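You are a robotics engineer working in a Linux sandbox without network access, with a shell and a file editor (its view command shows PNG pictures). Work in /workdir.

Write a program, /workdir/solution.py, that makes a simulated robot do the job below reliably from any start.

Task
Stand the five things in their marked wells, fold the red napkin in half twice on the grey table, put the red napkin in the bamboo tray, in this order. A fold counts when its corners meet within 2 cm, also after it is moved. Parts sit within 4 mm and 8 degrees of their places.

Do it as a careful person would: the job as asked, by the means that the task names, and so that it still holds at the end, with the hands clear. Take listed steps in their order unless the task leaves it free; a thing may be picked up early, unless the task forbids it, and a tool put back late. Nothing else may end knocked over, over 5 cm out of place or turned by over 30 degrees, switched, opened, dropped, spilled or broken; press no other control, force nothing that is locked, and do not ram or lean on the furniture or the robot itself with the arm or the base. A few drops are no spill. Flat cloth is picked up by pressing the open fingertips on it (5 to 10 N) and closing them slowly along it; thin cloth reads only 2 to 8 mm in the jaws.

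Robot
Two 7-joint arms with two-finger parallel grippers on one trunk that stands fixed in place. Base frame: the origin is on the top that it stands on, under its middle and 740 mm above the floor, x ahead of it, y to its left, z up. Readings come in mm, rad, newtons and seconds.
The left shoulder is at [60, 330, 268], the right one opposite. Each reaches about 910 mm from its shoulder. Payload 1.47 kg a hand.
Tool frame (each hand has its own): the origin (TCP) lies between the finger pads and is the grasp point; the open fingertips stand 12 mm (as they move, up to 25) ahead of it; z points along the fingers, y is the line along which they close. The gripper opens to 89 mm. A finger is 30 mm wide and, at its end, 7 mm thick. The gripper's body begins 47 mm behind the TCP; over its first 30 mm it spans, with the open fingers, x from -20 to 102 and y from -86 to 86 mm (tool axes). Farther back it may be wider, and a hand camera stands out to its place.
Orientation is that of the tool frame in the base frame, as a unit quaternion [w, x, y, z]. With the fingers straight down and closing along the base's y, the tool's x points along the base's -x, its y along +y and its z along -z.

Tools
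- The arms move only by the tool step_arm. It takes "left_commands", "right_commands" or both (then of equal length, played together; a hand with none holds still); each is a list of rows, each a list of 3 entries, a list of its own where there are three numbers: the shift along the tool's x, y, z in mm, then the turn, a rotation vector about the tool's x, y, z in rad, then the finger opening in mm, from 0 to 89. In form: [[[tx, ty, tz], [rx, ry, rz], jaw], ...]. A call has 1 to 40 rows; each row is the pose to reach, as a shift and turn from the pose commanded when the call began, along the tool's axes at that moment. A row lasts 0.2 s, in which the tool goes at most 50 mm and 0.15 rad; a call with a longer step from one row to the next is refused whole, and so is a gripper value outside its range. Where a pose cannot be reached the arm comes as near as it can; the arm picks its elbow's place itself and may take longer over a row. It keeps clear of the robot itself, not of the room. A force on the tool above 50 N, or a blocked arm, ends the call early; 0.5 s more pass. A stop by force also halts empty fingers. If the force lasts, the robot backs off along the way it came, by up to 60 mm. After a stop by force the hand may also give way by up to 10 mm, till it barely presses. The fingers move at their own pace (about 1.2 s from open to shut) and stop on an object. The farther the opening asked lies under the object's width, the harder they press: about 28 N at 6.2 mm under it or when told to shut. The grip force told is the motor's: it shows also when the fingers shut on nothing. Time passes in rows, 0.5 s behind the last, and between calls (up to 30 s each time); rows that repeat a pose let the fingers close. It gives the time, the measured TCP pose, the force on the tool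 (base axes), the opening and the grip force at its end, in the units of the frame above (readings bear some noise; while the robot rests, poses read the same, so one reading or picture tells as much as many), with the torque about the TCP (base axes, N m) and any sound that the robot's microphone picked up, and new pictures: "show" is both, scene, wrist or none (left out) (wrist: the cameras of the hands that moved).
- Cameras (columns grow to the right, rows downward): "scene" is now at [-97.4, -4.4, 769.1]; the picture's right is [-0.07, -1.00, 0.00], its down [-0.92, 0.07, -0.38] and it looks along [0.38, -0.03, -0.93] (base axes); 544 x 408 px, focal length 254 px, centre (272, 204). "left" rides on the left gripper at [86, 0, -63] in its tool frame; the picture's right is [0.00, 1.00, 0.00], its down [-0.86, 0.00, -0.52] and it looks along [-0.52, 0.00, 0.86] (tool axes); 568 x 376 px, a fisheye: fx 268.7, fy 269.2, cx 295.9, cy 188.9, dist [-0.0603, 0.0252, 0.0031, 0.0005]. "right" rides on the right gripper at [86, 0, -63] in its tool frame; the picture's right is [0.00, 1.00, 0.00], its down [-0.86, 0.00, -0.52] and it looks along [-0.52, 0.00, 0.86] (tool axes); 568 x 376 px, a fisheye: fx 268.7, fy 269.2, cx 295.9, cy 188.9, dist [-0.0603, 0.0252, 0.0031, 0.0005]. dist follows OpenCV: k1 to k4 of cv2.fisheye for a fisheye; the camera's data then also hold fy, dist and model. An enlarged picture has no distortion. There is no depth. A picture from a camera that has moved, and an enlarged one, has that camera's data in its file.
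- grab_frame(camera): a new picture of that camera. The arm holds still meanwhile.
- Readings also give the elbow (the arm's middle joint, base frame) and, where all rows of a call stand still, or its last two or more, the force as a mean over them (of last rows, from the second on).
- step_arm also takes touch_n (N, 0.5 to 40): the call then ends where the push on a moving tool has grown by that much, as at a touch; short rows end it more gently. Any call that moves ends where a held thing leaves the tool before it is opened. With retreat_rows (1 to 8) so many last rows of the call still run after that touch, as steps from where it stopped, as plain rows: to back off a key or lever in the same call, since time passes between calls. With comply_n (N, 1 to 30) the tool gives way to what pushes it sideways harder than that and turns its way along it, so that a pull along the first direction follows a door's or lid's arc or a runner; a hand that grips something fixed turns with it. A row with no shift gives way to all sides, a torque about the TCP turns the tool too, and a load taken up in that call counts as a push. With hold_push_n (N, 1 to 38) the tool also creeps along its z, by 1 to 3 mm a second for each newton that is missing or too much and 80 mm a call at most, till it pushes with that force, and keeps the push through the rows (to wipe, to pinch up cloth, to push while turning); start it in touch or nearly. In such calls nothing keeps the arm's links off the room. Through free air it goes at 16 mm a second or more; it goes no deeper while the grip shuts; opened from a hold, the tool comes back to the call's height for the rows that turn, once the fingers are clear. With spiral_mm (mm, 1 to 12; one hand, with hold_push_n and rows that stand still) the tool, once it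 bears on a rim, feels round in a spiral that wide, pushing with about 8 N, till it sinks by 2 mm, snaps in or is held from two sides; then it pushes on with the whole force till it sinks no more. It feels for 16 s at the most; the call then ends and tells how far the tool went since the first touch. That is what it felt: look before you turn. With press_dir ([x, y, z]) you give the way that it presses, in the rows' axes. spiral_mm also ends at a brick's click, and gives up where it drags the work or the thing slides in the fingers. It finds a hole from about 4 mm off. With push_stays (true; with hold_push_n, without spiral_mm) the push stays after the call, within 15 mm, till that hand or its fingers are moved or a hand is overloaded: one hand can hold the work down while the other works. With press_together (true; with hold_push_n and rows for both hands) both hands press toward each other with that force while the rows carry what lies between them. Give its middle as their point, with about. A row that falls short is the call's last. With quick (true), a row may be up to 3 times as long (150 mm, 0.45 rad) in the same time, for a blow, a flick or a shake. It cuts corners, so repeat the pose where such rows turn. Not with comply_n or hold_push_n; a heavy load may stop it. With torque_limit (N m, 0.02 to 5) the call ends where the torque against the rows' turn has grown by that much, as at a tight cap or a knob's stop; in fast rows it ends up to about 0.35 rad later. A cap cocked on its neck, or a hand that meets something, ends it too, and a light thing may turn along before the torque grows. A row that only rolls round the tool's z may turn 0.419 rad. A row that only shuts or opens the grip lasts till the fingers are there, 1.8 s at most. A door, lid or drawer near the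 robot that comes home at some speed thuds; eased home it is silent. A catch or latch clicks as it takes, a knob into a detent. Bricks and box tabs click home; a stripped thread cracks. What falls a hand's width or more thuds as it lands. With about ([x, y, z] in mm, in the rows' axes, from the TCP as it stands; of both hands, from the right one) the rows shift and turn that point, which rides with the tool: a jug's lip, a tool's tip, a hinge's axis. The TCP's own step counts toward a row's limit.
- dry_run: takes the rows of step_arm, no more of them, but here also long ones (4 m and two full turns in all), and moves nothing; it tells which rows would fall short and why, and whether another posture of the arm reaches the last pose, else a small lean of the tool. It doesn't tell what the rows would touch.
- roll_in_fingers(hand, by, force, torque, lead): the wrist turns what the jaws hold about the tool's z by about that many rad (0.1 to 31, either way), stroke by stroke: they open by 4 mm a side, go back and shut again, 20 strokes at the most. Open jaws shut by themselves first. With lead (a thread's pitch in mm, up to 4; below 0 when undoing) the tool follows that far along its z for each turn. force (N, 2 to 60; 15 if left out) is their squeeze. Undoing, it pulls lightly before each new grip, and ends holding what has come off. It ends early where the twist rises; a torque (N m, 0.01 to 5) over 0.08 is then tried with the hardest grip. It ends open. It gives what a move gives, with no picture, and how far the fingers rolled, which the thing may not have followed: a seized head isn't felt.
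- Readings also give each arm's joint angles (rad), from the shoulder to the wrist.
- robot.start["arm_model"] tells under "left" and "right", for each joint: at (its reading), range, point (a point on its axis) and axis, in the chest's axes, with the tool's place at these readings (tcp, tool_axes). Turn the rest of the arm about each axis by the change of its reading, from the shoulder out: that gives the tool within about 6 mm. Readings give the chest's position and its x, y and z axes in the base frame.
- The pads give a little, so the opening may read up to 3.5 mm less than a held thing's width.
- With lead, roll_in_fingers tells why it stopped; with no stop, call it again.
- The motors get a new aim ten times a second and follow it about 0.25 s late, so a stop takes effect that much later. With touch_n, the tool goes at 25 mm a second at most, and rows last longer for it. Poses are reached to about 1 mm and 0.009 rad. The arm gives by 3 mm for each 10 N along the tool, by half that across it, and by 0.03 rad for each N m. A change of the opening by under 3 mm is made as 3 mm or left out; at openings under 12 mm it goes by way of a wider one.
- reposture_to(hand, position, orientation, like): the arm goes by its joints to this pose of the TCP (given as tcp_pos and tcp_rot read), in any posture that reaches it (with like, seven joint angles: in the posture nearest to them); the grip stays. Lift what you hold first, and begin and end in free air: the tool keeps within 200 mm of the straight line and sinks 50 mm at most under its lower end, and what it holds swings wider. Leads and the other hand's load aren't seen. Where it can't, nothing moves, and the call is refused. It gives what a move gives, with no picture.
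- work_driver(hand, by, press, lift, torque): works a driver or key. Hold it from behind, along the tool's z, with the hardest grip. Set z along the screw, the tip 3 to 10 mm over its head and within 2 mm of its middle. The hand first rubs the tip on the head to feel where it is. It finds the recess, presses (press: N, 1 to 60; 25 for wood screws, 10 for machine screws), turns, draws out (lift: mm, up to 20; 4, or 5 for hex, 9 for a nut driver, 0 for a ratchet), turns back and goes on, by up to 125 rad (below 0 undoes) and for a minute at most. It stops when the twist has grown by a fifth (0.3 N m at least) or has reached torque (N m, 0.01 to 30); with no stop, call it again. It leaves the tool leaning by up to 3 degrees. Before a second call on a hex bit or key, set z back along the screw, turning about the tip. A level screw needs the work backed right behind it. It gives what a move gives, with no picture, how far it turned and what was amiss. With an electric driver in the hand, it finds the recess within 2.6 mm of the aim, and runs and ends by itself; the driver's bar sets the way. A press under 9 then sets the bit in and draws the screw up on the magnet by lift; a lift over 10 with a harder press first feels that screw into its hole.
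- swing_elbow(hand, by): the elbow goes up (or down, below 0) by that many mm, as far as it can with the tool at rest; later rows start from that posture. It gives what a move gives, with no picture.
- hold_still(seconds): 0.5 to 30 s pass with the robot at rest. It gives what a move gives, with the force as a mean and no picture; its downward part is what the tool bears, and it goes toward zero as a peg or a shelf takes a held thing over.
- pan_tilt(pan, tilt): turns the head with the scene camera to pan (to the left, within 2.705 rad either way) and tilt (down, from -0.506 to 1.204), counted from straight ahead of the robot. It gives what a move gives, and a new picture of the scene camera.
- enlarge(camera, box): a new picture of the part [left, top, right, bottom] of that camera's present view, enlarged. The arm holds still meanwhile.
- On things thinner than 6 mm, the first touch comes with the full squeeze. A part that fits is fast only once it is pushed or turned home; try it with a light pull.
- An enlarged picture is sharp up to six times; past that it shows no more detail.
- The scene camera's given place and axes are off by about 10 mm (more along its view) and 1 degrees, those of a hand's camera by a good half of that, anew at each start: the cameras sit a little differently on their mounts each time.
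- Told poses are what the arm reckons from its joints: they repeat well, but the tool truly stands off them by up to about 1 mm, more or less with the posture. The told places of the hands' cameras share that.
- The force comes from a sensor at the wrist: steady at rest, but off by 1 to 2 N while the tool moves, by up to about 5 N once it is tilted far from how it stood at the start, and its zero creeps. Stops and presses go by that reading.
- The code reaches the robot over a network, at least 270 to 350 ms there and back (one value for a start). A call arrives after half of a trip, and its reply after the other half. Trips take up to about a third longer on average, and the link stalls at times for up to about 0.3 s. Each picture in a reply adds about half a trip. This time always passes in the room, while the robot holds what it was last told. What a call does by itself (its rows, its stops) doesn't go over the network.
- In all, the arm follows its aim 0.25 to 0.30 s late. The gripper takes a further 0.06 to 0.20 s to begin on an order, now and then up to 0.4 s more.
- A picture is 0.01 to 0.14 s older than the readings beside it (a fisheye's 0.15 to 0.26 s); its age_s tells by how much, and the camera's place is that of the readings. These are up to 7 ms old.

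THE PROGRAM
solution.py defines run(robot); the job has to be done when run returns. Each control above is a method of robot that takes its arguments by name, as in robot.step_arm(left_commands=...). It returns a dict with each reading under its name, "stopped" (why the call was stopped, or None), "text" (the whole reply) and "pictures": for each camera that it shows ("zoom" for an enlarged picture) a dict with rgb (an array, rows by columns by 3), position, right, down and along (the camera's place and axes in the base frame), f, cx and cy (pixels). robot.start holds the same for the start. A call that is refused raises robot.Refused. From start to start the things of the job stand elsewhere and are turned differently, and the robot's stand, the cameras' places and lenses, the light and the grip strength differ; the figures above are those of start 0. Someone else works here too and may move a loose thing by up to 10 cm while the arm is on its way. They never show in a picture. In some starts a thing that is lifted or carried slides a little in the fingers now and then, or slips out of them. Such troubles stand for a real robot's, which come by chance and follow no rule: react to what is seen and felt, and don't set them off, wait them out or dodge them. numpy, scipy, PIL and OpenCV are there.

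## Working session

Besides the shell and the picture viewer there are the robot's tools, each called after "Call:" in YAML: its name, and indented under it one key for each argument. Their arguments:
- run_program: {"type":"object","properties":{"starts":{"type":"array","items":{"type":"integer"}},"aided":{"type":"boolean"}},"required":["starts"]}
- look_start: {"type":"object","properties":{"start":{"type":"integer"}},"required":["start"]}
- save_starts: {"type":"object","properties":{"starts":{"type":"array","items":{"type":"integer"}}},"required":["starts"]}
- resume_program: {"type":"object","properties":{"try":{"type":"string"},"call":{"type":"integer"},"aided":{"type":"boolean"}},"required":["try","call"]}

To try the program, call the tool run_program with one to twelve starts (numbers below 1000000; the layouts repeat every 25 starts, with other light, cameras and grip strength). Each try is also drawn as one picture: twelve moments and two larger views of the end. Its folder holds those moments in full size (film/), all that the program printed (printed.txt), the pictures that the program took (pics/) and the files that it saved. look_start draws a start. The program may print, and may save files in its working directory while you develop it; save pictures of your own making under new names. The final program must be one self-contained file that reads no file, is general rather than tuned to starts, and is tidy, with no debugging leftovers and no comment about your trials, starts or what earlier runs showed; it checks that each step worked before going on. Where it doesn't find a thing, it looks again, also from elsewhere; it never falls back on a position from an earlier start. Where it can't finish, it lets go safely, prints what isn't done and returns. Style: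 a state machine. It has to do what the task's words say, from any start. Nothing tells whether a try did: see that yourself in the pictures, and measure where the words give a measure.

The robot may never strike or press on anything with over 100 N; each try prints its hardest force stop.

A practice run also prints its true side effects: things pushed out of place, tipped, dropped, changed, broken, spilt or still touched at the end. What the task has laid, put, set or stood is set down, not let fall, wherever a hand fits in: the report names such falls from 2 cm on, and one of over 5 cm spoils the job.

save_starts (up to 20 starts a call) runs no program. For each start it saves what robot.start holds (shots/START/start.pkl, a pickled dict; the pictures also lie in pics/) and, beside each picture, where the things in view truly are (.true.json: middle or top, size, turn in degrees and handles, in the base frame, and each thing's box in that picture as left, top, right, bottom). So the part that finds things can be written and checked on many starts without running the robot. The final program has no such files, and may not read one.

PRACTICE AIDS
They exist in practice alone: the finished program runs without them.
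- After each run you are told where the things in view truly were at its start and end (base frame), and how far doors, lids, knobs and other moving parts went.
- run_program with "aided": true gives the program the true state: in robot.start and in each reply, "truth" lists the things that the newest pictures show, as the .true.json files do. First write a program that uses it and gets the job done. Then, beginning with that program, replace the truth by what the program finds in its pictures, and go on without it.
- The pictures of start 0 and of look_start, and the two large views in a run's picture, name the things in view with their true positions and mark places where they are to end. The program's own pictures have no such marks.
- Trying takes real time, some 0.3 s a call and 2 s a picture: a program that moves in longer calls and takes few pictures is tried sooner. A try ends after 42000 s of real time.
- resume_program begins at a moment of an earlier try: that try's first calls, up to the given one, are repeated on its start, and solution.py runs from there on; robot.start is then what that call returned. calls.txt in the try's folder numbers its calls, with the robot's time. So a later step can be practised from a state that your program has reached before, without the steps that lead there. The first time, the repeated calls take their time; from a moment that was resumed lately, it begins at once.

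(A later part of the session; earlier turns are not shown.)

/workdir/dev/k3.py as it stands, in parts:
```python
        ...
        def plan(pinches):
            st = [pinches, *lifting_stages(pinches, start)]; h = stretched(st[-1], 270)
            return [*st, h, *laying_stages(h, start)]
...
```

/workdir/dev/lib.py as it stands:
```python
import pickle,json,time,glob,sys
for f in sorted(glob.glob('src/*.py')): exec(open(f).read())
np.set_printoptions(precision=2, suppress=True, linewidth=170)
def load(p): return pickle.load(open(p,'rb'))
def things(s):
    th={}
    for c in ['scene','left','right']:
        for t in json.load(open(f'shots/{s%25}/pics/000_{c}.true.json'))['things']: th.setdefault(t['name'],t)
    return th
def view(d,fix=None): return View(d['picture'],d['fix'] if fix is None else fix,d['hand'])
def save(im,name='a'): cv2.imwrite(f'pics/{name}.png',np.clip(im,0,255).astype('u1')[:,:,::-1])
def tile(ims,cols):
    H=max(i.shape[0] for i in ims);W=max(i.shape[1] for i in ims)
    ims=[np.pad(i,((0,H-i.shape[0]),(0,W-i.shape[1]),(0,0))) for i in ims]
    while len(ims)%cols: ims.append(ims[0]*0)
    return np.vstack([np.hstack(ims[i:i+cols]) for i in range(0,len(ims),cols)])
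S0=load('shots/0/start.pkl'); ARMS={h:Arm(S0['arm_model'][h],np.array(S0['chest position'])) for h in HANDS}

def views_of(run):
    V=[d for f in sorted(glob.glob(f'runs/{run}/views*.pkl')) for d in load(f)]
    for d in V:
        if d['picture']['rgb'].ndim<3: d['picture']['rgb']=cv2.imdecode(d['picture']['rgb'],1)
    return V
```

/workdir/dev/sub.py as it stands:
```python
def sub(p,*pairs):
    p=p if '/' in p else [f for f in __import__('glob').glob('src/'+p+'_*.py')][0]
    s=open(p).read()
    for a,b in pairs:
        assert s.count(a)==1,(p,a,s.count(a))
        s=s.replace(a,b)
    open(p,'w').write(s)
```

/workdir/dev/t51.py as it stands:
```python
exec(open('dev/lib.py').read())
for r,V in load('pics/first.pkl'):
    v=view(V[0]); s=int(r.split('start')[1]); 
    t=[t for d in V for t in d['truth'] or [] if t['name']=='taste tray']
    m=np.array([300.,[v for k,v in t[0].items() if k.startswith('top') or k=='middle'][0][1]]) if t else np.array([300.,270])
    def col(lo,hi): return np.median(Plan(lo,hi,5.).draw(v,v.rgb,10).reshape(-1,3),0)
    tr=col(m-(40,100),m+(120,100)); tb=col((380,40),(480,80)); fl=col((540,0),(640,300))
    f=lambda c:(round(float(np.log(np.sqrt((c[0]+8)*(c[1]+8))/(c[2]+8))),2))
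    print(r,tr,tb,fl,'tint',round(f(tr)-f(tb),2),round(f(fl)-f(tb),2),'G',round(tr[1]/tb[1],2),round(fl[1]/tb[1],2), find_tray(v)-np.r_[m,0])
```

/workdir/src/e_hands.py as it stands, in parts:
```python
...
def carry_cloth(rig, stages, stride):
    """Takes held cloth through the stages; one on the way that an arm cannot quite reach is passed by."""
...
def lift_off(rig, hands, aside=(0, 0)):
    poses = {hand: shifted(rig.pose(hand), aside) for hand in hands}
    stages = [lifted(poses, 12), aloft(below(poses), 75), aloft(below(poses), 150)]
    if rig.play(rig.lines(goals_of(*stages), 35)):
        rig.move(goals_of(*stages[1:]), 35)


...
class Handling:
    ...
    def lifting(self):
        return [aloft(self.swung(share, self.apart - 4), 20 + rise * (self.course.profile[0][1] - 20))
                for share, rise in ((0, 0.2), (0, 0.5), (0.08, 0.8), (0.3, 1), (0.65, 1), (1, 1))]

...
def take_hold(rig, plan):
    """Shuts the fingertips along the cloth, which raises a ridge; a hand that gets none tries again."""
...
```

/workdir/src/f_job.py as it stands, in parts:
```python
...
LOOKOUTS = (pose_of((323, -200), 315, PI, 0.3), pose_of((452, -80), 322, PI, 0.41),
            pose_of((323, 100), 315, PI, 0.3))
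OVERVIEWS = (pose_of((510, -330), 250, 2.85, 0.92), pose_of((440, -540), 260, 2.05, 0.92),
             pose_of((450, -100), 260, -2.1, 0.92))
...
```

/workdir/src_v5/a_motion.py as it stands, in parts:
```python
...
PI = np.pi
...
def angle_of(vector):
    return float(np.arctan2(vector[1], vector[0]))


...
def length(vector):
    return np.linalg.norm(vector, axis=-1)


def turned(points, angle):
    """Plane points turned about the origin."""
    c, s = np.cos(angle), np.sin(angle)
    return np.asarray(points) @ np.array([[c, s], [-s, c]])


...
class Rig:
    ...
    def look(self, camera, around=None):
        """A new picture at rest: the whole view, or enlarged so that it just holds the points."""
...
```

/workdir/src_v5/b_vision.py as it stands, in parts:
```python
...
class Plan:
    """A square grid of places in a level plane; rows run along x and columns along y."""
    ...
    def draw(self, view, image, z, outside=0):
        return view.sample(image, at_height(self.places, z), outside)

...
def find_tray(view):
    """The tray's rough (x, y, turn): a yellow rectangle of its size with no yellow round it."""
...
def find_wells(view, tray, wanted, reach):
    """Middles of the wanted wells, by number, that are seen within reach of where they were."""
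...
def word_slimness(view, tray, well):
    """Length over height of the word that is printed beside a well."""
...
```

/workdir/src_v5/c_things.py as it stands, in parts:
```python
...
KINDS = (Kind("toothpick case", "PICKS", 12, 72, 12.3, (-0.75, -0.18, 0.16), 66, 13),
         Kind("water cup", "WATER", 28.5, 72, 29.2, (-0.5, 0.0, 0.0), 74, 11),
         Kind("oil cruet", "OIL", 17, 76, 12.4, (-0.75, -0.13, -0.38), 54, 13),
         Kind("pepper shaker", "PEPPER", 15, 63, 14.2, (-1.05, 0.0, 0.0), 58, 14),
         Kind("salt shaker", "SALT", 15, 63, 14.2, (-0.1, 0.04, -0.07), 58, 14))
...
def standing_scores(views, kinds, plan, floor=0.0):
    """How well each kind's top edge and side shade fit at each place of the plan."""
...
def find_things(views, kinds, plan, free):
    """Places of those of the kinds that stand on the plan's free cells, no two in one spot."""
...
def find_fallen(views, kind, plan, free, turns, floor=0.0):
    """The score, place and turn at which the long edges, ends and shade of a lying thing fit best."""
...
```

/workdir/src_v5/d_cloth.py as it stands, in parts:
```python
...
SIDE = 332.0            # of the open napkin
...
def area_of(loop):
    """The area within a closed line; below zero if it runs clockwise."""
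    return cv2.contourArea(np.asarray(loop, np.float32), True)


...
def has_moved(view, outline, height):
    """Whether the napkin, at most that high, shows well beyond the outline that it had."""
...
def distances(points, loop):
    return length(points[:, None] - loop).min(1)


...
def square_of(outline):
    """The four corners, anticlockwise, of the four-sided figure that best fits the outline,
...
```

```bash
cd /workdir && python3 - <<'E'
import sys; sys.path.insert(0,'dev')
from sub import sub
sub('d',('''def lies_open(outline, slack=0.0):
    """Whether the outline is the whole napkin's, with no corner turned in."""
    corners, stray = square_of(outline)
    sides = length(corners - np.roll(corners, 1, 0))
    return max(stray - 1.5, distances(corners, outline).max(), np.abs(sides - SIDE).max() - 1.5) < 9.5 + slack
''','''def blemish(outline, corner, neighbours):
    """How far the outline stays off a corner, or waves along the sides next to it."""
    near = outline[length(outline - corner) < 60] - corner
    worst = length(near).min(initial=60)
    for neighbour in neighbours:
        along, across = turned(near, -angle_of(neighbour - corner)).T
        beside = across[along > np.maximum(np.abs(across), 8)]
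        worst = max(worst, np.ptp(beside) if len(beside) else np.inf)
    return worst


def lies_open(outline, stroked, slack):
    """Whether the outline is the whole napkin's, with no corner turned in.

    Front corners that were stroked over the table's edge hide no fold, though they may curl up a little.
    """
    corners, stray = square_of(outline)
    sides = length(corners - np.roll(corners, 1, 0))
    allowed = 8.7 + 4 * stroked * (corners[:, 0] > corners[:, 0].mean())
    blemishes = [blemish(outline, corners[i], corners[[i - 1, i - 3]]) for i in range(4)]
    return max(stray - 13, np.abs(sides - SIDE).max() - 11, *(blemishes - allowed)) < slack
'''))
sub('f',('''        slack = 1.5 * sum(area > 0.97 * SIDE ** 2 for area in self.areas[-4:])
        return self.fold_once if lies_open(self.outline, slack) else self.spread
''','''        slack = max(0, sum(area > NEARLY_OPEN for area in self.areas) - 2)
        return self.fold_once if lies_open(self.outline, self.stroked, slack) else self.spread
'''),
('''        if has_moved(self.rig.look(hand), self.outline, 25 if self.folds or lies_open(self.outline) else 55):
''','''        flat = self.folds or area_of(self.outline) > NEARLY_OPEN
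        if has_moved(self.rig.look(hand), self.outline, 25 if flat else 55):
'''),
('OVERTURN = 1.1 ','NEARLY_OPEN = 0.97 * SIDE ** 2  # the area that such a napkin covers\nOVERTURN = 1.1 '),
('''        self.folds = 0
        self.turned = False ''','''        self.stroked = False            # whether it was last drawn over the table's edge
        self.folds = 0
        self.turned = False '''),
('''        take_hold(rig, plan)
        carry_cloth(rig, plan.lifting(), 45)
''','''        self.stroked = False
        take_hold(rig, plan)
        carry_cloth(rig, plan.lifting(), 45)
'''),
('''        lift_off(rig, plan.pinches)
        return self.survey_napkin
''','''        lift_off(rig, plan.pinches)
        self.stroked = plan.course.way == PI
        return self.survey_napkin
'''),
('''            return self.spread
        take_hold(rig, plan)
''','''            return self.spread
        self.stroked = False
        take_hold(rig, plan)
'''))
E
cat > dev/t58.py <<'E'
exec(open('dev/lib.py').read())
D=[d for f in sys.argv[1:] for d in load(f'pics/surv{f}.pkl')]
R=[]
for d in D:
    o=d['outlines'][1]; a=area_of(o)/SIDE**2
    if a<0.96 or d['true'] is None: continue
    c=d['true']; q,stray=square_of(o); sides=length(q-np.roll(q,1,0))
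    if np.abs(sides-SIDE).max()>13 or stray>19: continue
    pin=[l for l in open(f"runs/{d['run']}/log.txt") if l.startswith('   pinch ')]
    st=bool(d['k'] and d['k']<=len(pin) and 'edge' in pin[d['k']-1])
    errs=np.array([length(c-np.r_[p,1]).min() for p in q]); b=[blemish(o, q[i], q[[i - 1, i - 3]]) for i in range(4)]
    R.append((errs.max(),f"{d['run'][:3]} {d['run'].split('start')[1]:2} {d['k']} {'edge' if st else '    '} err {errs.round().astype(int)} z {c[:,2].max():.0f} blem {np.round(b,1)} front {(q[:,0]>q[:,0].mean())*1} stray {stray:.1f} side {np.abs(sides-SIDE).max():.0f} {'OPEN' if lies_open(o,st,0) else ''}"))
for r in sorted(R): print(r[1])
E
python3 dev/t58.py 057 058 060 062
```

```text
060 36 1      err [7 4 4 3] z 4 blem [3.6 2.6 4.1 2.8] front [0 0 1 1] stray 3.4 side 4 OPEN
062 56 2 edge err [5 6 7 3] z 1 blem [2.9 4.9 9.1 3.9] front [0 1 1 0] stray 8.4 side 2 OPEN
060 43 2 edge err [5 7 5 5] z 6 blem [3.  3.9 7.3 4. ] front [0 1 1 0] stray 7.2 side 5 OPEN
062 55 2 edge err [5 8 7 6] z 3 blem [3.  1.9 3.6 9.3] front [0 0 1 1] stray 8.8 side 5 OPEN
060 43 3 edge err [8 7 3 4] z 6 blem [3.  3.1 6.7 3.7] front [0 1 1 0] stray 6.4 side 6 OPEN
060 37 4 edge err [8 8 2 7] z 1 blem [4.4 7.2 5.3 4.4] front [0 1 1 0] stray 7.1 side 4 OPEN
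058 13 4 edge err [4 7 8 4] z 4 blem [ 2.9  3.7  6.4 10.1] front [0 0 1 1] stray 10.1 side 5 OPEN
062 52 3      err [9 2 2 6] z 1 blem [7.6 3.7 3.3 3.8] front [0 1 1 0] stray 7.6 side 6 OPEN
060 36 5 edge err [9 8 3 8] z 3 blem [3.2 5.5 3.2 4.9] front [0 1 1 0] stray 5.2 side 4 OPEN
058 19 5 edge err [9 4 5 5] z 5 blem [5.  7.3 6.5 5.1] front [0 1 1 0] stray 6.6 side 7 OPEN
062 47 8 edge err [6 9 7 3] z 2 blem [2.7 2.6 6.1 3.8] front [0 0 1 1] stray 5.8 side 5 OPEN
062 54 4      err [9 6 4 2] z 1 blem [5.5 4.2 3.5 5.5] front [0 1 1 0] stray 4.4 side 6 OPEN
058 13 5 edge err [3 9 8 4] z 4 blem [5.4 5.1 5.6 6.6] front [0 0 1 1] stray 6.4 side 4 OPEN
060 41 6 edge err [ 8 11  7  4] z 1 blem [4.  4.3 6.3 7.4] front [0 0 1 1] stray 6.9 side 5 OPEN
058 0  4 edge err [ 7 11  4  6] z 7 blem [4.1 4.6 2.4 2.8] front [0 1 1 0] stray 4.2 side 5 OPEN
060 37 3 edge err [ 9 12 10  2] z 1 blem [3.3 7.1 9.  5. ] front [0 0 1 1] stray 8.8 side 8 OPEN
062 48 8 edge err [12  8  2  6] z 1 blem [6.2 7.3 4.6 5.4] front [0 1 1 0] stray 7.2 side 4 OPEN
060 42 6 edge err [ 9 12  6  3] z 8 blem [6.4 5.5 4.5 3.6] front [0 0 1 1] stray 5.4 side 5 OPEN
060 45 6 edge err [ 2  8 13  6] z 11 blem [5.8 3.9 6.  9.4] front [0 0 1 1] stray 8.9 side 4 OPEN
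062 51 3      err [ 8  3  5 13] z 5 blem [5.5 3.4 3.9 7. ] front [0 1 1 0] stray 6.9 side 7 OPEN
058 9  5 edge err [ 6 12 14  1] z 11 blem [4.6 5.3 4.7 7. ] front [0 0 1 1] stray 6.3 side 3 OPEN
060 45 5 edge err [14  8  4  3] z 10 blem [6.8 8.8 7.1 2.2] front [0 1 1 0] stray 8.7 side 7 OPEN
062 49 7 edge err [11 15 15  3] z 11 blem [8.9 5.2 9.9 4.5] front [0 1 1 0] stray 9.6 side 6 
058 16 5 edge err [ 8  7 15  8] z 12 blem [3.1 5.9 6.8 2.3] front [0 1 1 0] stray 6.5 side 10 OPEN
058 17 5 edge err [15 12  4  3] z 9 blem [ 6.6 11.4  8.5  5. ] front [0 1 1 0] stray 10.8 side 5 OPEN
060 41 5 edge err [16 12  3 10] z 2 blem [ 9.4 10.1  4.4  3.1] front [0 1 1 0] stray 9.8 side 9 
060 39 6 edge err [10  8 16  5] z 12 blem [ 4.8  3.9 11.2  3. ] front [0 1 1 0] stray 10.6 side 4 OPEN
062 53 7 edge err [10  4 16  3] z 11 blem [ 5.5  4.3 12.5  3.9] front [0 1 1 0] stray 11.2 side 2 OPEN
060 39 7 edge err [10  9 17  6] z 12 blem [ 4.6  4.5 11.4  4.2] front [0 1 1 0] stray 11.0 side 5 OPEN
062 49 2 edge err [ 9  5 17  3] z 11 blem [ 6.9  4.6 11.1  3.8] front [0 1 1 0] stray 11.0 side 4 OPEN
060 38 3 edge err [ 6  3 18  9] z 10 blem [ 6.8  4.8 11.9  7.2] front [0 1 1 0] stray 11.4 side 8 OPEN
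060 38 4 edge err [ 2  3  5 18] z 10 blem [ 2.8  2.3  4.9 11.6] front [0 0 1 1] stray 11.1 side 7 OPEN
062 58 7 edge err [11  5 18  5] z 13 blem [ 6.1  4.5 10.9  4.3] front [0 1 1 0] stray 10.7 side 1 OPEN
060 38 5 edge err [ 4  2  4 19] z 10 blem [ 3.1  3.3  4.7 11.9] front [0 0 1 1] stray 11.9 side 3 OPEN
060 45 4      err [14  4  0 19] z 8 blem [ 9.1  4.7  4.  10.2] front [0 1 1 0] stray 9.6 side 7 
062 49 3 edge err [20  8  7  2] z 1 blem [15.8  5.9  6.9  5. ] front [0 0 1 1] stray 15.8 side 5 
062 58 6 edge err [ 3  5 21  6] z 14 blem [ 4.5  2.8 11.9  7.1] front [0 0 1 1] stray 11.3 side 8 OPEN
062 48 5      err [12  6  5 22] z 1 blem [ 6.4  4.   2.2 13.9] front [0 1 1 0] stray 13.4 side 9 
058 23 4 edge err [23  8  3  5] z 16 blem [11.   5.8 16.1  5.6] front [0 1 1 0] stray 12.0 side 10 
062 49 4      err [ 4 24  6  2] z 3 blem [ 3.3 16.9  6.1  4. ] front [0 0 1 1] stray 16.1 side 4 
058 17 4 edge err [28  2  3 11] z 9 blem [9.3 3.8 5.1 5.1] front [0 1 1 0] stray 9.3 side 6 
058 23 3 edge err [10 29  8  7] z 22 blem [ 4.4 10.1 14.9  3.8] front [0 1 1 0] stray 14.3 side 5 
062 48 7 edge err [ 6 29  7  3] z 1 blem [ 3.8 12.1  4.3  3.2] front [0 0 1 1] stray 7.2 side 5 
062 47 6      err [36 10  6  7] z 4 blem [13.3  7.   2.8  4.2] front [0 1 1 0] stray 11.7 side 10 
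```

```bash
cd /workdir && python3 dev/t51.py 2>&1 | awk '{print}' | sort -t't' -k1,1 | cut -c1-150
```

```text
056_start25 [235.43 208.72 145.17] [162.25 156.71 150.41] [71.82 50.27 34.45] tint 0.35 0.41 G 1.33 0.32 [-5.  5.  0.]
056_start26 [210.23 175.65 112.93] [138.88 129.83 117.82] [61.34 40.27 24.79] tint 0.38 0.45 G 1.35 0.31 [ -5. -10.   0.]
056_start27 [177.29 145.65  93.16] [114.74 105.99  96.86] [50.14 32.42 19.97] tint 0.39 0.43 G 1.37 0.31 [0. 0. 0.]
056_start28 [248.04 219.75 147.2 ] [166.93 162.   151.97] [80.34 56.44 38.1 ] tint 0.36 0.41 G 1.36 0.35 [-5.  0.  0.]
056_start29 [240.41 201.07 133.84] [161.16 151.79 141.92] [73.52 50.06 32.74] tint 0.38 0.43 G 1.32 0.33 [-5. -5.  0.]
056_start30 [199.48 162.43 104.43] [132.62 122.76 114.61] [60.25 40.15 26.56] tint 0.41 0.41 G 1.32 0.33 [0. 0. 0.]
056_start31 [207.45 166.78 106.26] [137.28 124.96 113.25] [58.6  37.38 22.87] tint 0.39 0.44 G 1.33 0.3 [ 0. -5.  0.]
056_start32 [245.   198.97 129.34] [163.25 149.18 136.62] [70.63 45.95 29.29] tint 0.38 0.43 G 1.33 0.31 [-5.  0.  0.]
056_start33 [231.04 198.17 132.06] [152.15 147.06 137.03] [68.46 47.85 31.42] tint 0.38 0.43 G 1.35 0.33 [ 5. 10.  0.]
056_start34 [234.   215.57 153.96] [160.3  156.36 149.71] [71.01 50.   34.08] tint 0.31 0.43 G 1.38 0.32 [ 0. -5.  0.]
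057_start1 [208.07 178.96 121.35] [137.56 133.57 127.79] [61.41 42.56 28.64] tint 0.38 0.42 G 1.34 0.32 [-5.  5.  0.]
057_start11 [227.57 191.6  124.11] [148.3  141.27 128.11] [67.4  46.27 29.58] tint 0.38 0.41 G 1.36 0.33 [-5. -5.  0.]
057_start13 [234.39 204.28 140.89] [150.9  144.6  138.71] [70.86 48.85 33.06] tint 0.36 0.43 G 1.41 0.34 [0. 0. 0.]
057_start2 [254.21 215.98 143.9 ] [175.53 157.92 145.98] [80.35 51.56 33.37] tint 0.34 0.43 G 1.37 0.33 [  0. -15.   0.]
057_start3 [251.99 203.7  133.22] [167.68 151.39 141.35] [81.66 53.36 35.84] tint 0.4 0.42 G 1.35 0.35 [ 0. 10.  0.]
057_start4 [226.2  216.92 165.83] [156.17 165.02 172.6 ] [72.34 56.   43.16] tint 0.35 0.41 G 1.31 0.34 [0. 5. 0.]
057_start5 [229.18 196.64 126.53] [148.95 143.23 132.44] [70.19 48.74 31.91] tint 0.4 0.42 G 1.37 0.34 [-5.  5.  0.]
057_start6 [247.59 213.95 144.73] [160.93 155.36 147.85] [71.26 49.77 33.38] tint 0.38 0.43 G 1.38 0.32 [0. 0. 0.]
057_start7 [224.34 196.99 134.3 ] [154.98 149.64 142.26] [67.78 46.69 31.02] tint 0.37 0.44 G 1.32 0.31 [  5. -10.   0.]
057_start8 [229.33 208.68 147.29] [164.98 157.94 148.94] [78.24 54.11 36.68] tint 0.3 0.41 G 1.32 0.34 [0. 5. 0.]
058_start0 [246.32 226.69 156.12] [169.07 167.88 156.14] [77.81 56.1  37.57] tint 0.33 0.42 G 1.35 0.33 [0. 5. 0.]
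058_start10 [215.75 184.04 126.41] [139.66 134.27 129.32] [63.06 43.59 30.32] tint 0.38 0.41 G 1.37 0.32 [5. 5. 0.]
058_start12 [194.18 168.58 119.  ] [127.02 124.86 124.12] [53.85 37.59 25.55] tint 0.39 0.45 G 1.35 0.3 [ 5. -5.  0.]
058_start13 [234.31 204.01 140.7 ] [150.87 144.93 138.91] [70.58 48.67 33.02] tint 0.36 0.43 G 1.41 0.34 [0. 0. 0.]
058_start14 [254.35 235.62 170.24] [185.8  174.06 163.48] [89.39 60.38 40.66] tint 0.26 0.43 G 1.35 0.35 [-5.  0.  0.]
058_start15 [216.38 197.86 145.35] [136.56 139.08 140.94] [61.6  45.28 32.5 ] tint 0.36 0.43 G 1.42 0.33 [  5. -20.   0.]
058_start16 [230.87 204.28 134.4 ] [160.59 152.84 137.92] [74.77 51.45 32.49] tint 0.34 0.43 G 1.34 0.34 [5. 0. 0.]
058_start17 [218.01 182.   119.62] [143.09 134.88 125.27] [65.56 44.49 29.62] tint 0.38 0.4 G 1.35 0.33 [0. 0. 0.]
058_start19 [242.66 207.83 135.45] [167.7  157.42 142.53] [79.19 53.46 34.12] tint 0.36 0.43 G 1.32 0.34 [5. 0. 0.]
058_start20 [239.59 209.   141.68] [159.29 155.14 146.41] [74.18 52.48 35.82] tint 0.37 0.41 G 1.35 0.34 [-5.  0.  0.]
058_start23 [225.87 194.7  131.25] [143.99  94.61  91.31] [66.93 47.05 32.34] tint 0.22 0.23 G 2.06 0.5 [ 5. -5.  0.]
058_start9 [221.68 188.99 130.45] [144.92 138.6  134.23] [63.21 43.56 29.63] tint 0.38 0.43 G 1.36 0.31 [ 0. -5.  0.]
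060_start35 [187.41 164.12 109.41] [122.83 121.46 114.57] [53.36 37.65 24.5 ] tint 0.39 0.43 G 1.35 0.31 [-5.  0.  0.]
060_start36 [229.89 203.47 139.31] [151.88 144.78 134.52] [70.53 48.   30.99] tint 0.33 0.44 G 1.41 0.33 [  5. -10.   0.]
060_start37 [230.85 202.6  140.  ] [152.91 152.07 146.97] [69.38 50.04 34.85] tint 0.38 0.41 G 1.33 0.33 [ 0. -5.  0.]
060_start38 [244.91 198.9  128.34] [160.   145.29 131.03] [71.42 46.   28.7 ] tint 0.38 0.44 G 1.37 0.32 [-5.  0.  0.]
060_start39 [237.48 204.41 142.18] [153.66 147.95 142.88] [71.56 49.47 33.9 ] tint 0.37 0.43 G 1.38 0.33 [ 0. -5.  0.]
060_start40 [202.72 177.38 122.55] [127.62 126.27 121.26] [59.15 41.81 27.71] tint 0.37 0.44 G 1.4 0.33 [0. 0. 0.]
060_start41 [221.82 184.   119.15] [144.24 134.4  122.95] [64.45 42.49 26.5 ] tint 0.38 0.44 G 1.37 0.32 [-5. -5.  0.]
060_start42 [232.92 217.12 158.16] [162.99 164.46 162.92] [72.81 52.86 37.2 ] tint 0.34 0.44 G 1.32 0.32 [-5. -5.  0.]
060_start43 [236.23 197.06 138.05] [150.25 136.61 133.77] [68.08 45.   30.97] tint 0.37 0.43 G 1.44 0.33 [-5. -5.  0.]
060_start44 [229.68 201.62 137.7 ] [149.58 146.49 139.91] [67.4  47.46 32.38] tint 0.38 0.42 G 1.38 0.32 [ 0. -5.  0.]
060_start45 [231.   195.51 132.07] [152.09 144.   136.96] [67.72 45.66 30.28] tint 0.38 0.44 G 1.36 0.32 [-5.  5.  0.]
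060_start46 [234.83 205.5  142.53] [151.53 148.94 143.98] [69.15 49.   33.85] tint 0.37 0.42 G 1.38 0.33 [0. 5. 0.]
062_start47 [208.1  183.28 122.93] [134.17  89.33  84.45] [59.6  42.36 27.82] tint 0.2 0.25 G 2.05 0.47 [ 0. -5.  0.]
062_start48 [252.85 231.16 163.86] [178.54 121.5  115.08] [80.08 56.19 38.87] tint 0.14 0.24 G 1.9 0.46 [-5. 10.  0.]
062_start49 [211.57 186.42 127.97] [138.56 138.5  133.84] [62.86 45.26 31.44] tint 0.39 0.41 G 1.35 0.33 [-5.  0.  0.]
062_start50 [254.54 236.8  159.85] [181.13 174.17 156.69] [84.14 58.84 37.35] tint 0.29 0.43 G 1.36 0.34 [ 5. -5.  0.]
062_start51 [247.06 212.62 145.59] [160.2  154.51 148.03] [72.14 50.26 34.51] tint 0.37 0.41 G 1.38 0.33 [0. 5. 0.]
062_start52 [254.19 226.13 151.4 ] [174.67 169.2  158.69] [78.63 55.58 37.5 ] tint 0.36 0.41 G 1.34 0.33 [0. 5. 0.]
062_start53 [193.89 170.66 115.41] [124.76 123.97 120.22] [54.36 38.67 26.17] tint 0.4 0.43 G 1.38 0.31 [ 0. -5.  0.]
062_start54 [207.43 185.5  126.3 ] [131.34 132.02 125.93] [55.79 40.08 26.66] tint 0.38 0.43 G 1.41 0.3 [  0. -15.   0.]
062_start55 [222.8  205.1  144.79] [144.81 149.27 149.55] [68.12 51.05 37.4 ] tint 0.39 0.41 G 1.37 0.34 [5. 0. 0.]
062_start56 [248.95 209.04 138.  ] [168.64 157.47 145.8 ] [75.27 50.93 33.4 ] tint 0.37 0.42 G 1.33 0.32 [ 0. -5.  0.]
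062_start57 [254.94 254.93 216.  ] [254.76 248.24 234.44] [117.76  83.07  57.56] tint 0.09 0.42 G 1.03 0.33 [275.   -85.     0.42]
062_start58 [207.62 189.23 141.82] [147.28 146.   149.04] [68.08 48.81 36.38] tint 0.34 0.41 G 1.3 0.33 [5. 0. 0.]
```

```bash
cd /workdir && cat > dev/t59.py <<'E'
exec(open('dev/lib.py').read())
V=views_of('062_start57'); print([(d['tag'],d['picture']['rgb'].shape) for d in V][:8],len(V))
ims=[V[0]['picture']['rgb'],V[1]['picture']['rgb']]
W=dict(load('pics/first.pkl'))['062_start55']; print([d['tag'] for d in W])
ims+= [np.clip(W[0]['picture']['rgb'].astype(float)*1.7,0,255)]
save(tile(ims,3))
E
python3 dev/t59.py; ls runs/062_start57 runs/062_start57/pics | head -30
```

```text
[('locate_tray', (376, 568, 3)), ('measure_wells', (568, 568, 3)), ('measure_wells', (568, 568, 3)), ('locate_tray', (376, 568, 3)), ('measure_wells', (568, 568, 3)), ('measure_wells', (568, 568, 3)), ('locate_tray', (376, 568, 3)), ('measure_wells', (568, 568, 3))] 21
['locate_tray', 'measure_wells', 'measure_wells', 'measure_wells', 'survey_things', 'survey_things', 'survey_things']
runs/062_start57:
calls.log
calls.txt
film
film.png
log.txt
pics
printed.txt
solution.py
views.pkl

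runs/062_start57/pics:
000_left.json
000_left.png
000_right.json
000_right.png
000_scene.json
000_scene.png
005_right.json
005_right.png
010_zoom.json
010_zoom.png
014_zoom.json
014_zoom.png
019_right.json
019_right.png
024_zoom.json
024_zoom.png
028_zoom.json
028_zoom.png
```

View /workdir/pics/a.png

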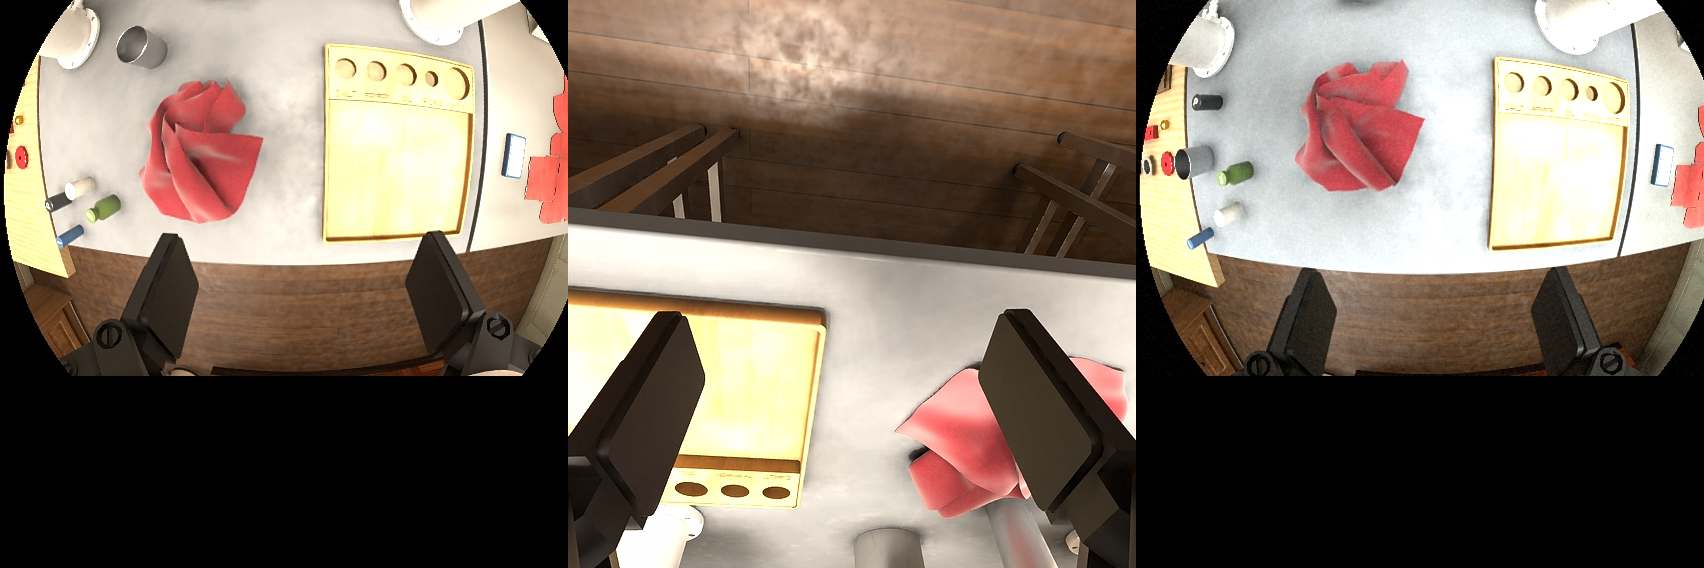

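```bash
cd /workdir && python3 - <<'E'
import sys; sys.path.insert(0,'dev')
from sub import sub
sub('b',('''    grey = np.median(tint[table & (red / green < 1.25 * np.percentile((red / green)[table], 10))])
    yellow = ((tint - grey > 0.22) & (green > 0.62 * red) & (green > 45)).astype(np.float32)
''','''    table &= red / green < 1.25 * np.percentile((red / green)[table], 10)
    least_tint = np.median(tint[table]) + np.where(red > 250, 0.06, 0.22)   # glare washes it out
    yellow = ((tint > least_tint) & (green > 0.62 * red) & (green > 0.6 * np.median(green[table]))).astype(np.float32)
'''))
E
cat > dev/t60.py <<'E'
exec(open('dev/lib.py').read())
def gained(d,g):
    d=dict(d); p=dict(d['picture']); p['rgb']=np.clip(p['rgb'].astype(float)*g,0,255); d['picture']=p; return d
if __name__=='__main__':
  for r,V in load('pics/first.pkl')[::int(sys.argv[2])]:
    v=view(V[0]); s=int(r.split('start')[1]); 
    t=[t for d in V for t in d['truth'] or [] if t['name']=='taste tray']
    m=np.array([300.,[v for k,v in t[0].items() if k.startswith('top') or k=='middle'][0][1]]) if t else np.array([300.,270])
    tr=np.median(Plan(m-(40,100),m+(120,100),5.).draw(v,v.rgb,10).reshape(-1,3),0)
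    g=float(sys.argv[1])/tr[2] if float(sys.argv[1]) else 1
    tray=find_tray(view(gained(V[0],g))); out=f'{r} g {g:.2f} {None if tray is None else tray-np.r_[m,0]}'
    W=[d for d in V if d['tag']=='measure_wells'][:3]; true=np.r_[300.5,m[1],0]
    if s!=57:
        for d in W:
            a=find_wells(view(d),true,range(5),14); b=find_wells(view(gained(d,g)),true,range(5),14)
            out+=f' | {len(a)} {len(b)} {max([length(a[i]-b[i]) for i in a if i in b],default=0):.1f}'
        out+=f" lab {[round(word_slimness(view(gained(d,x)),true,w),1) for x in (1,g) for w in (0,1)]}"
    print(out)
E
python3 dev/t60.py 0 1 | cut -c1-60 | awk '{print $1,$4,$5,$6,$7}' | paste - - - - ; python3 dev/t60.py 216 2
```

```text
056_start25 [-5. 0. 0.] |	056_start26 [ -5. -10. 0.]	056_start27 [0. 0. 0.] |	056_start28 [-5. 0. 0.] |
056_start29 [-5. -5. 0.] |	056_start30 [0. 0. 0.] |	056_start31 [ 0. -5. 0.]	056_start32 [-5. 0. 0.] |
056_start33 [ 5. 10. 0.]	056_start34 [ 0. -5. 0.]	057_start1 [-5. 5. 0.] |	057_start11 [-5. -5. 0.] |
057_start13 [0. 0. 0.] |	057_start2 [ 0. -15. 0.]	057_start3 [0. 0. 0.] |	057_start4 [0. 5. 0.] |
057_start5 [-5. 5. 0.] |	057_start6 [0. 0. 0.] |	057_start7 [ 0. -10. 0.]	057_start8 [0. 0. 0.] |
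058_start0 [0. 5. 0.] |	058_start10 [5. 5. 0.] |	058_start12 [ 5. -5. 0.]	058_start13 [0. 0. 0.] |
058_start14 [-5. 0. 0.] |	058_start15 [ 5. -20. 0.]	058_start16 [5. 0. 0.] |	058_start17 [0. 0. 0.] |
058_start19 [5. 0. 0.] |	058_start20 [-5. 0. 0.] |	058_start23 [ 0. -5. 0.]	058_start9 [ 0. -5. 0.]
060_start35 [-5. 0. 0.] |	060_start36 [ 5. -10. 0.]	060_start37 [ 0. -5. 0.]	060_start38 [-5. 0. 0.] |
060_start39 [ 0. -5. 0.]	060_start40 [0. 0. 0.] |	060_start41 [-5. -5. 0.] |	060_start42 [-5. -5. 0.] |
060_start43 [-5. -5. 0.] |	060_start44 [ 0. -5. 0.]	060_start45 [-5. 5. 0.] |	060_start46 [0. 5. 0.] |
062_start47 [ 0. -5. 0.]	062_start48 [-5. 5. 0.] |	062_start49 [-5. 0. 0.] |	062_start50 [ 5. -5. 0.]
062_start51 [ 0. 15. 0.]	062_start52 [0. 5. 0.] |	062_start53 [ 0. -5. 0.]	062_start54 [ 0. -15. 0.]
062_start55 [5. 0. 0.] |	062_start56 [ 0. -5. 0.]	062_start57 [-10. 0. 0.] 	062_start58 [0. 0. 0.] |
056_start25 g 1.49 [-5.  0.  0.] | 5 5 0.0 | 5 5 0.1 | 5 5 0.1 lab [np.float64(3.8), np.float64(6.4), np.float64(3.8), np.float64(6.4)]
056_start27 g 2.32 [0. 0. 0.] | 5 5 0.1 | 5 5 0.1 | 5 5 0.1 lab [np.float64(3.6), np.float64(6.4), np.float64(3.8), np.float64(6.4)]
056_start29 g 1.61 [-5. -5.  0.] | 5 5 0.2 | 5 5 0.1 | 5 5 0.1 lab [np.float64(3.6), np.float64(6.5), np.float64(3.7), np.float64(6.4)]
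056_start31 g 2.03 [ 0. -5.  0.] | 5 5 0.3 | 5 5 0.1 | 5 5 0.1 lab [np.float64(3.6), np.float64(6.4), np.float64(3.6), np.float64(6.4)]
056_start33 g 1.64 [ 5. 10.  0.] | 5 5 0.1 | 5 5 0.1 | 5 5 0.1 lab [np.float64(3.6), np.float64(6.4), np.float64(3.6), np.float64(6.4)]
057_start1 g 1.78 [-5.  5.  0.] | 5 5 0.2 | 5 5 0.1 | 5 5 0.1 lab [np.float64(3.6), np.float64(7.0), np.float64(3.6), np.float64(6.9)]
057_start13 g 1.53 [ 5. -5.  0.] | 5 5 0.2 | 5 5 0.0 | 5 5 0.1 lab [np.float64(3.8), np.float64(6.5), np.float64(3.8), np.float64(6.4)]
057_start3 g 1.62 None | 5 5 0.1 | 5 5 0.1 | 5 5 0.1 lab [np.float64(3.6), np.float64(6.4), np.float64(3.6), np.float64(6.4)]
057_start5 g 1.71 [0. 5. 0.] | 5 5 0.1 | 5 5 0.1 | 5 5 0.1 lab [np.float64(3.6), np.float64(6.5), np.float64(3.8), np.float64(6.5)]
057_start7 g 1.61 [ 5. -5.  0.] | 4 4 0.1 | 5 5 0.1 | 5 5 0.1 lab [np.float64(3.6), np.float64(6.4), np.float64(3.6), np.float64(6.4)]
058_start0 g 1.38 [0. 0. 0.] | 5 5 0.2 | 5 5 0.1 | 5 5 0.1 lab [np.float64(4.0), np.float64(6.9), np.float64(4.0), np.float64(6.4)]
058_start12 g 1.82 [ 5. -5.  0.] | 5 5 0.1 | 5 5 0.1 | 5 5 0.1 lab [np.float64(3.6), np.float64(6.9), np.float64(3.6), np.float64(6.9)]
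058_start14 g 1.27 [0. 0. 0.] | 5 5 0.1 | 5 5 0.1 | 5 5 0.0 lab [np.float64(3.8), np.float64(6.4), np.float64(3.8), np.float64(6.4)]
058_start16 g 1.61 [10.  5.  0.] | 5 5 0.4 | 5 5 0.1 | 5 5 0.2 lab [np.float64(3.6), np.float64(6.4), np.float64(3.6), np.float64(6.9)]
058_start19 g 1.59 [10.  5.  0.] | 5 5 0.3 | 5 5 0.1 | 5 5 0.1 lab [np.float64(3.8), np.float64(6.4), np.float64(3.8), np.float64(6.4)]
058_start23 g 1.65 [ 5. -5.  0.] | 4 4 0.1 | 5 5 0.1 | 5 5 0.1 lab [np.float64(4.1), np.float64(6.4), np.float64(4.1), np.float64(6.4)]
060_start35 g 1.97 [-5.  0.  0.] | 5 5 0.1 | 5 5 0.1 | 5 5 0.1 lab [np.float64(3.6), np.float64(6.4), np.float64(3.6), np.float64(6.4)]
060_start37 g 1.54 [ 5. -5.  0.] | 5 5 0.1 | 5 5 0.0 | 5 5 0.1 lab [np.float64(3.4), np.float64(6.9), np.float64(3.4), np.float64(6.9)]
060_start39 g 1.52 [ 0. -5.  0.] | 5 5 0.0 | 5 5 0.0 | 5 5 0.1 lab [np.float64(3.7), np.float64(6.4), np.float64(3.6), np.float64(6.4)]
060_start41 g 1.81 [-5.  0.  0.] | 5 5 0.1 | 5 5 0.1 | 5 5 0.1 lab [np.float64(4.1), np.float64(6.0), np.float64(4.1), np.float64(6.4)]
060_start43 g 1.56 [-5. -5.  0.] | 5 5 0.1 | 5 5 0.1 | 5 5 0.1 lab [np.float64(3.6), np.float64(6.4), np.float64(3.6), np.float64(6.4)]
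060_start45 g 1.64 [-5.  5.  0.] | 5 5 0.1 | 5 5 0.0 | 5 5 0.1 lab [np.float64(3.6), np.float64(6.4), np.float64(3.6), np.float64(6.4)]
062_start47 g 1.76 [ 5. -5.  0.] | 4 4 0.0 | 5 5 0.1 | 5 5 0.1 lab [np.float64(3.6), np.float64(6.4), np.float64(3.6), np.float64(6.4)]
062_start49 g 1.69 [-5.  0.  0.] | 5 5 0.2 | 5 5 0.0 | 5 5 0.2 lab [np.float64(3.6), np.float64(6.4), np.float64(3.6), np.float64(6.4)]
062_start51 g 1.48 [ 0.   10.    0.05] | 5 5 0.1 | 5 5 0.1 | 5 5 0.1 lab [np.float64(3.8), np.float64(6.9), np.float64(3.8), np.float64(6.9)]
062_start53 g 1.87 [ 0. -5.  0.] | 5 5 0.2 | 5 5 0.1 | 5 5 0.1 lab [np.float64(3.8), np.float64(6.4), np.float64(3.8), np.float64(6.4)]
062_start55 g 1.49 [5. 0. 0.] | 4 5 0.1 | 5 5 0.0 | 5 5 0.0 lab [np.float64(3.8), np.float64(6.5), np.float64(3.8), np.float64(6.6)]
062_start57 g 1.00 [-10.   0.   0.]
```

```bash
cd /workdir && cat > dev/t61.py <<'E'
exec(open('dev/t60.py').read().split("if __name__")[0])
plan=Plan((40,-560),(540,60),2.0)
free = np.all([length(plan.places - post) > radius for post, radius in (((0, 0), 120), (ARMS["left"].foot, 145), (ARMS["right"].foot, 75))], axis=0)
for r,V in load('pics/first.pkl')[::3]:
    v=view(V[0]); tr=np.median(Plan((260,200),(400,300),5.).draw(v,v.rgb,10).reshape(-1,3),0); g=216/tr[2]
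    W=[d for d in V if d['tag']=='survey_things'][:3]
    if len(W)<3: continue
    a=find_things([view(d) for d in W],KINDS,plan,free); G=[view(gained(d,g)) for d in W]; b=find_things(G,KINDS,plan,free)
    sc=standing_scores(G,KINDS,plan)
    print(r,round(g,2),[(k.label,round(float(length(a[k]-b[k]))) if k in b else None,round(float(sc[k][length(plan.places-a[k])<5].max()),2)) for k in a])
E
python3 dev/t61.py
```

```text
057_start13 1.56 [('PICKS', 0, 0.32), ('WATER', 0, 0.34), ('OIL', None, 0.14), ('PEPPER', 0, 0.35), ('SALT', 2, 0.27)]
057_start4 1.32 [('PICKS', 0, 0.25), ('WATER', 0, 0.44), ('OIL', 0, 0.27), ('PEPPER', 0, 0.31), ('SALT', 0, 0.47)]
057_start7 1.62 [('PICKS', 2, 0.22), ('WATER', 0, 0.5), ('OIL', 0, 0.29), ('PEPPER', 0, 0.34), ('SALT', 2, 0.36)]
058_start10 1.73 [('PICKS', 0, 0.2), ('WATER', 0, 0.38), ('OIL', 0, 0.26), ('PEPPER', 0, 0.28), ('SALT', 0, 0.49)]
058_start14 1.23 [('PICKS', 0, 0.36), ('WATER', 0, 0.51), ('OIL', 0, 0.21), ('PEPPER', 0, 0.43), ('SALT', 0, 0.6)]
058_start17 1.83 [('PICKS', 0, 0.23), ('WATER', 0, 0.31), ('OIL', 0, 0.25), ('PEPPER', 0, 0.38), ('SALT', 0, 0.38)]
058_start23 1.77 [('PICKS', 0, 0.25), ('WATER', 0, 0.37), ('OIL', 2, 0.25), ('PEPPER', 0, 0.23), ('SALT', 2, 0.16)]
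060_start36 1.49 [('PICKS', 0, 0.31), ('WATER', 0, 0.53), ('OIL', 0, 0.26), ('PEPPER', 0, 0.28), ('SALT', 0, 0.46)]
060_start39 1.47 [('PICKS', 0, 0.35), ('WATER', 0, 0.53), ('OIL', 0, 0.18), ('PEPPER', 0, 0.45), ('SALT', 0, 0.55)]
060_start42 1.37 [('PICKS', 0, 0.24), ('WATER', 0, 0.28), ('OIL', 0, 0.28), ('PEPPER', 0, 0.35), ('SALT', 0, 0.37)]
060_start45 1.66 [('PICKS', 0, 0.29), ('WATER', 0, 0.49), ('OIL', 0, 0.24), ('PEPPER', 0, 0.34), ('SALT', 0, 0.39)]
062_start48 1.43 [('PICKS', 0, 0.27), ('WATER', 0, 0.39), ('OIL', 0, 0.26), ('PEPPER', 0, 0.28), ('SALT', 0, 0.35)]
062_start51 1.51 [('PICKS', 0, 0.34), ('WATER', 0, 0.53), ('OIL', 0, 0.23), ('PEPPER', 0, 0.38), ('SALT', 2, 0.29)]
062_start54 1.71 [('PICKS', 2, 0.18), ('WATER', 0, 0.46), ('OIL', 0, 0.26), ('PEPPER', 0, 0.33), ('SALT', 0, 0.45)]
```

```bash
cd /workdir && grep -l stand_up runs/0[56]*/log.txt | tr '\n' ' '; cat > dev/t62.py <<'E'
exec(open('dev/lib.py').read())
import os
plan=Plan((-70,-560),(100,395),2.0)
free = np.all([length(plan.places - post) > radius for post, radius in (((0, 0), 120), (ARMS["left"].foot, 145), (ARMS["right"].foot, 75))], axis=0)&(plan.places[...,0]<40)
for f in sorted(glob.glob('runs/0[56]*/log.txt')):
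    if 'STATE recover' not in open(f).read(): continue
    run=f.split('/')[1]
    try: V=[d for d in views_of(run) if d['tag']=='survey_things']
    except Exception as e: continue
    P=OVERVIEWS+LOOKOUTS
    S=[V[i:i+6] for i in range(len(V)-5) if all(length(d['hand'][0]-p[:3])<9 for d,p in zip(V[i:i+6],P))]
    if not S: continue
    views=[view(d) for d in S[0]]
    print(run,[(k.label,round(float(r[0]),2),r[1].astype(int).tolist()) for k in KINDS for r in [find_fallen(views,k,plan,free,np.radians(np.arange(0,180,12)))]],flush=True)
E
timeout 550 python3 dev/t62.py
```

```text
runs/056_start25/log.txt runs/056_start26/log.txt runs/056_start27/log.txt runs/056_start28/log.txt runs/056_start30/log.txt runs/056_start32/log.txt runs/056_start33/log.txt runs/056_start34/log.txt runs/058_start12/log.txt runs/060_start35/log.txt runs/060_start41/log.txt runs/060_start43/log.txt 058_start12 [('PICKS', 0.05, [-70, 104]), ('WATER', 0.04, [38, -430]), ('OIL', 0.05, [-70, 98]), ('PEPPER', 0.09, [-70, 98]), ('SALT', 0.07, [-70, 98])]
060_start35 [('PICKS', 0.03, [-70, 98]), ('WATER', 0.05, [-66, 152]), ('OIL', 0.03, [-70, 100]), ('PEPPER', 0.05, [-70, 100]), ('SALT', 0.04, [-68, 104])]
060_start39 [('PICKS', 0.04, [-70, 108]), ('WATER', 0.04, [-10, -560]), ('OIL', 0.05, [-70, 100]), ('PEPPER', 0.08, [-70, 98]), ('SALT', 0.06, [-70, 98])]
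060_start41 [('PICKS', 0.03, [4, -476]), ('WATER', 0.04, [-64, 150]), ('OIL', 0.03, [-70, 104]), ('PEPPER', 0.03, [6, -472]), ('SALT', 0.04, [-70, 106])]
060_start43 [('PICKS', 0.03, [8, -472]), ('WATER', 0.04, [-70, 100]), ('OIL', 0.03, [-70, 100]), ('PEPPER', 0.04, [-70, 98]), ('SALT', 0.04, [-68, 108])]
062_start50 [('PICKS', 0.03, [-2, -480]), ('WATER', 0.04, [-70, 100]), ('OIL', 0.03, [32, -258]), ('PEPPER', 0.04, [-70, 98]), ('SALT', 0.05, [34, -258])]
```

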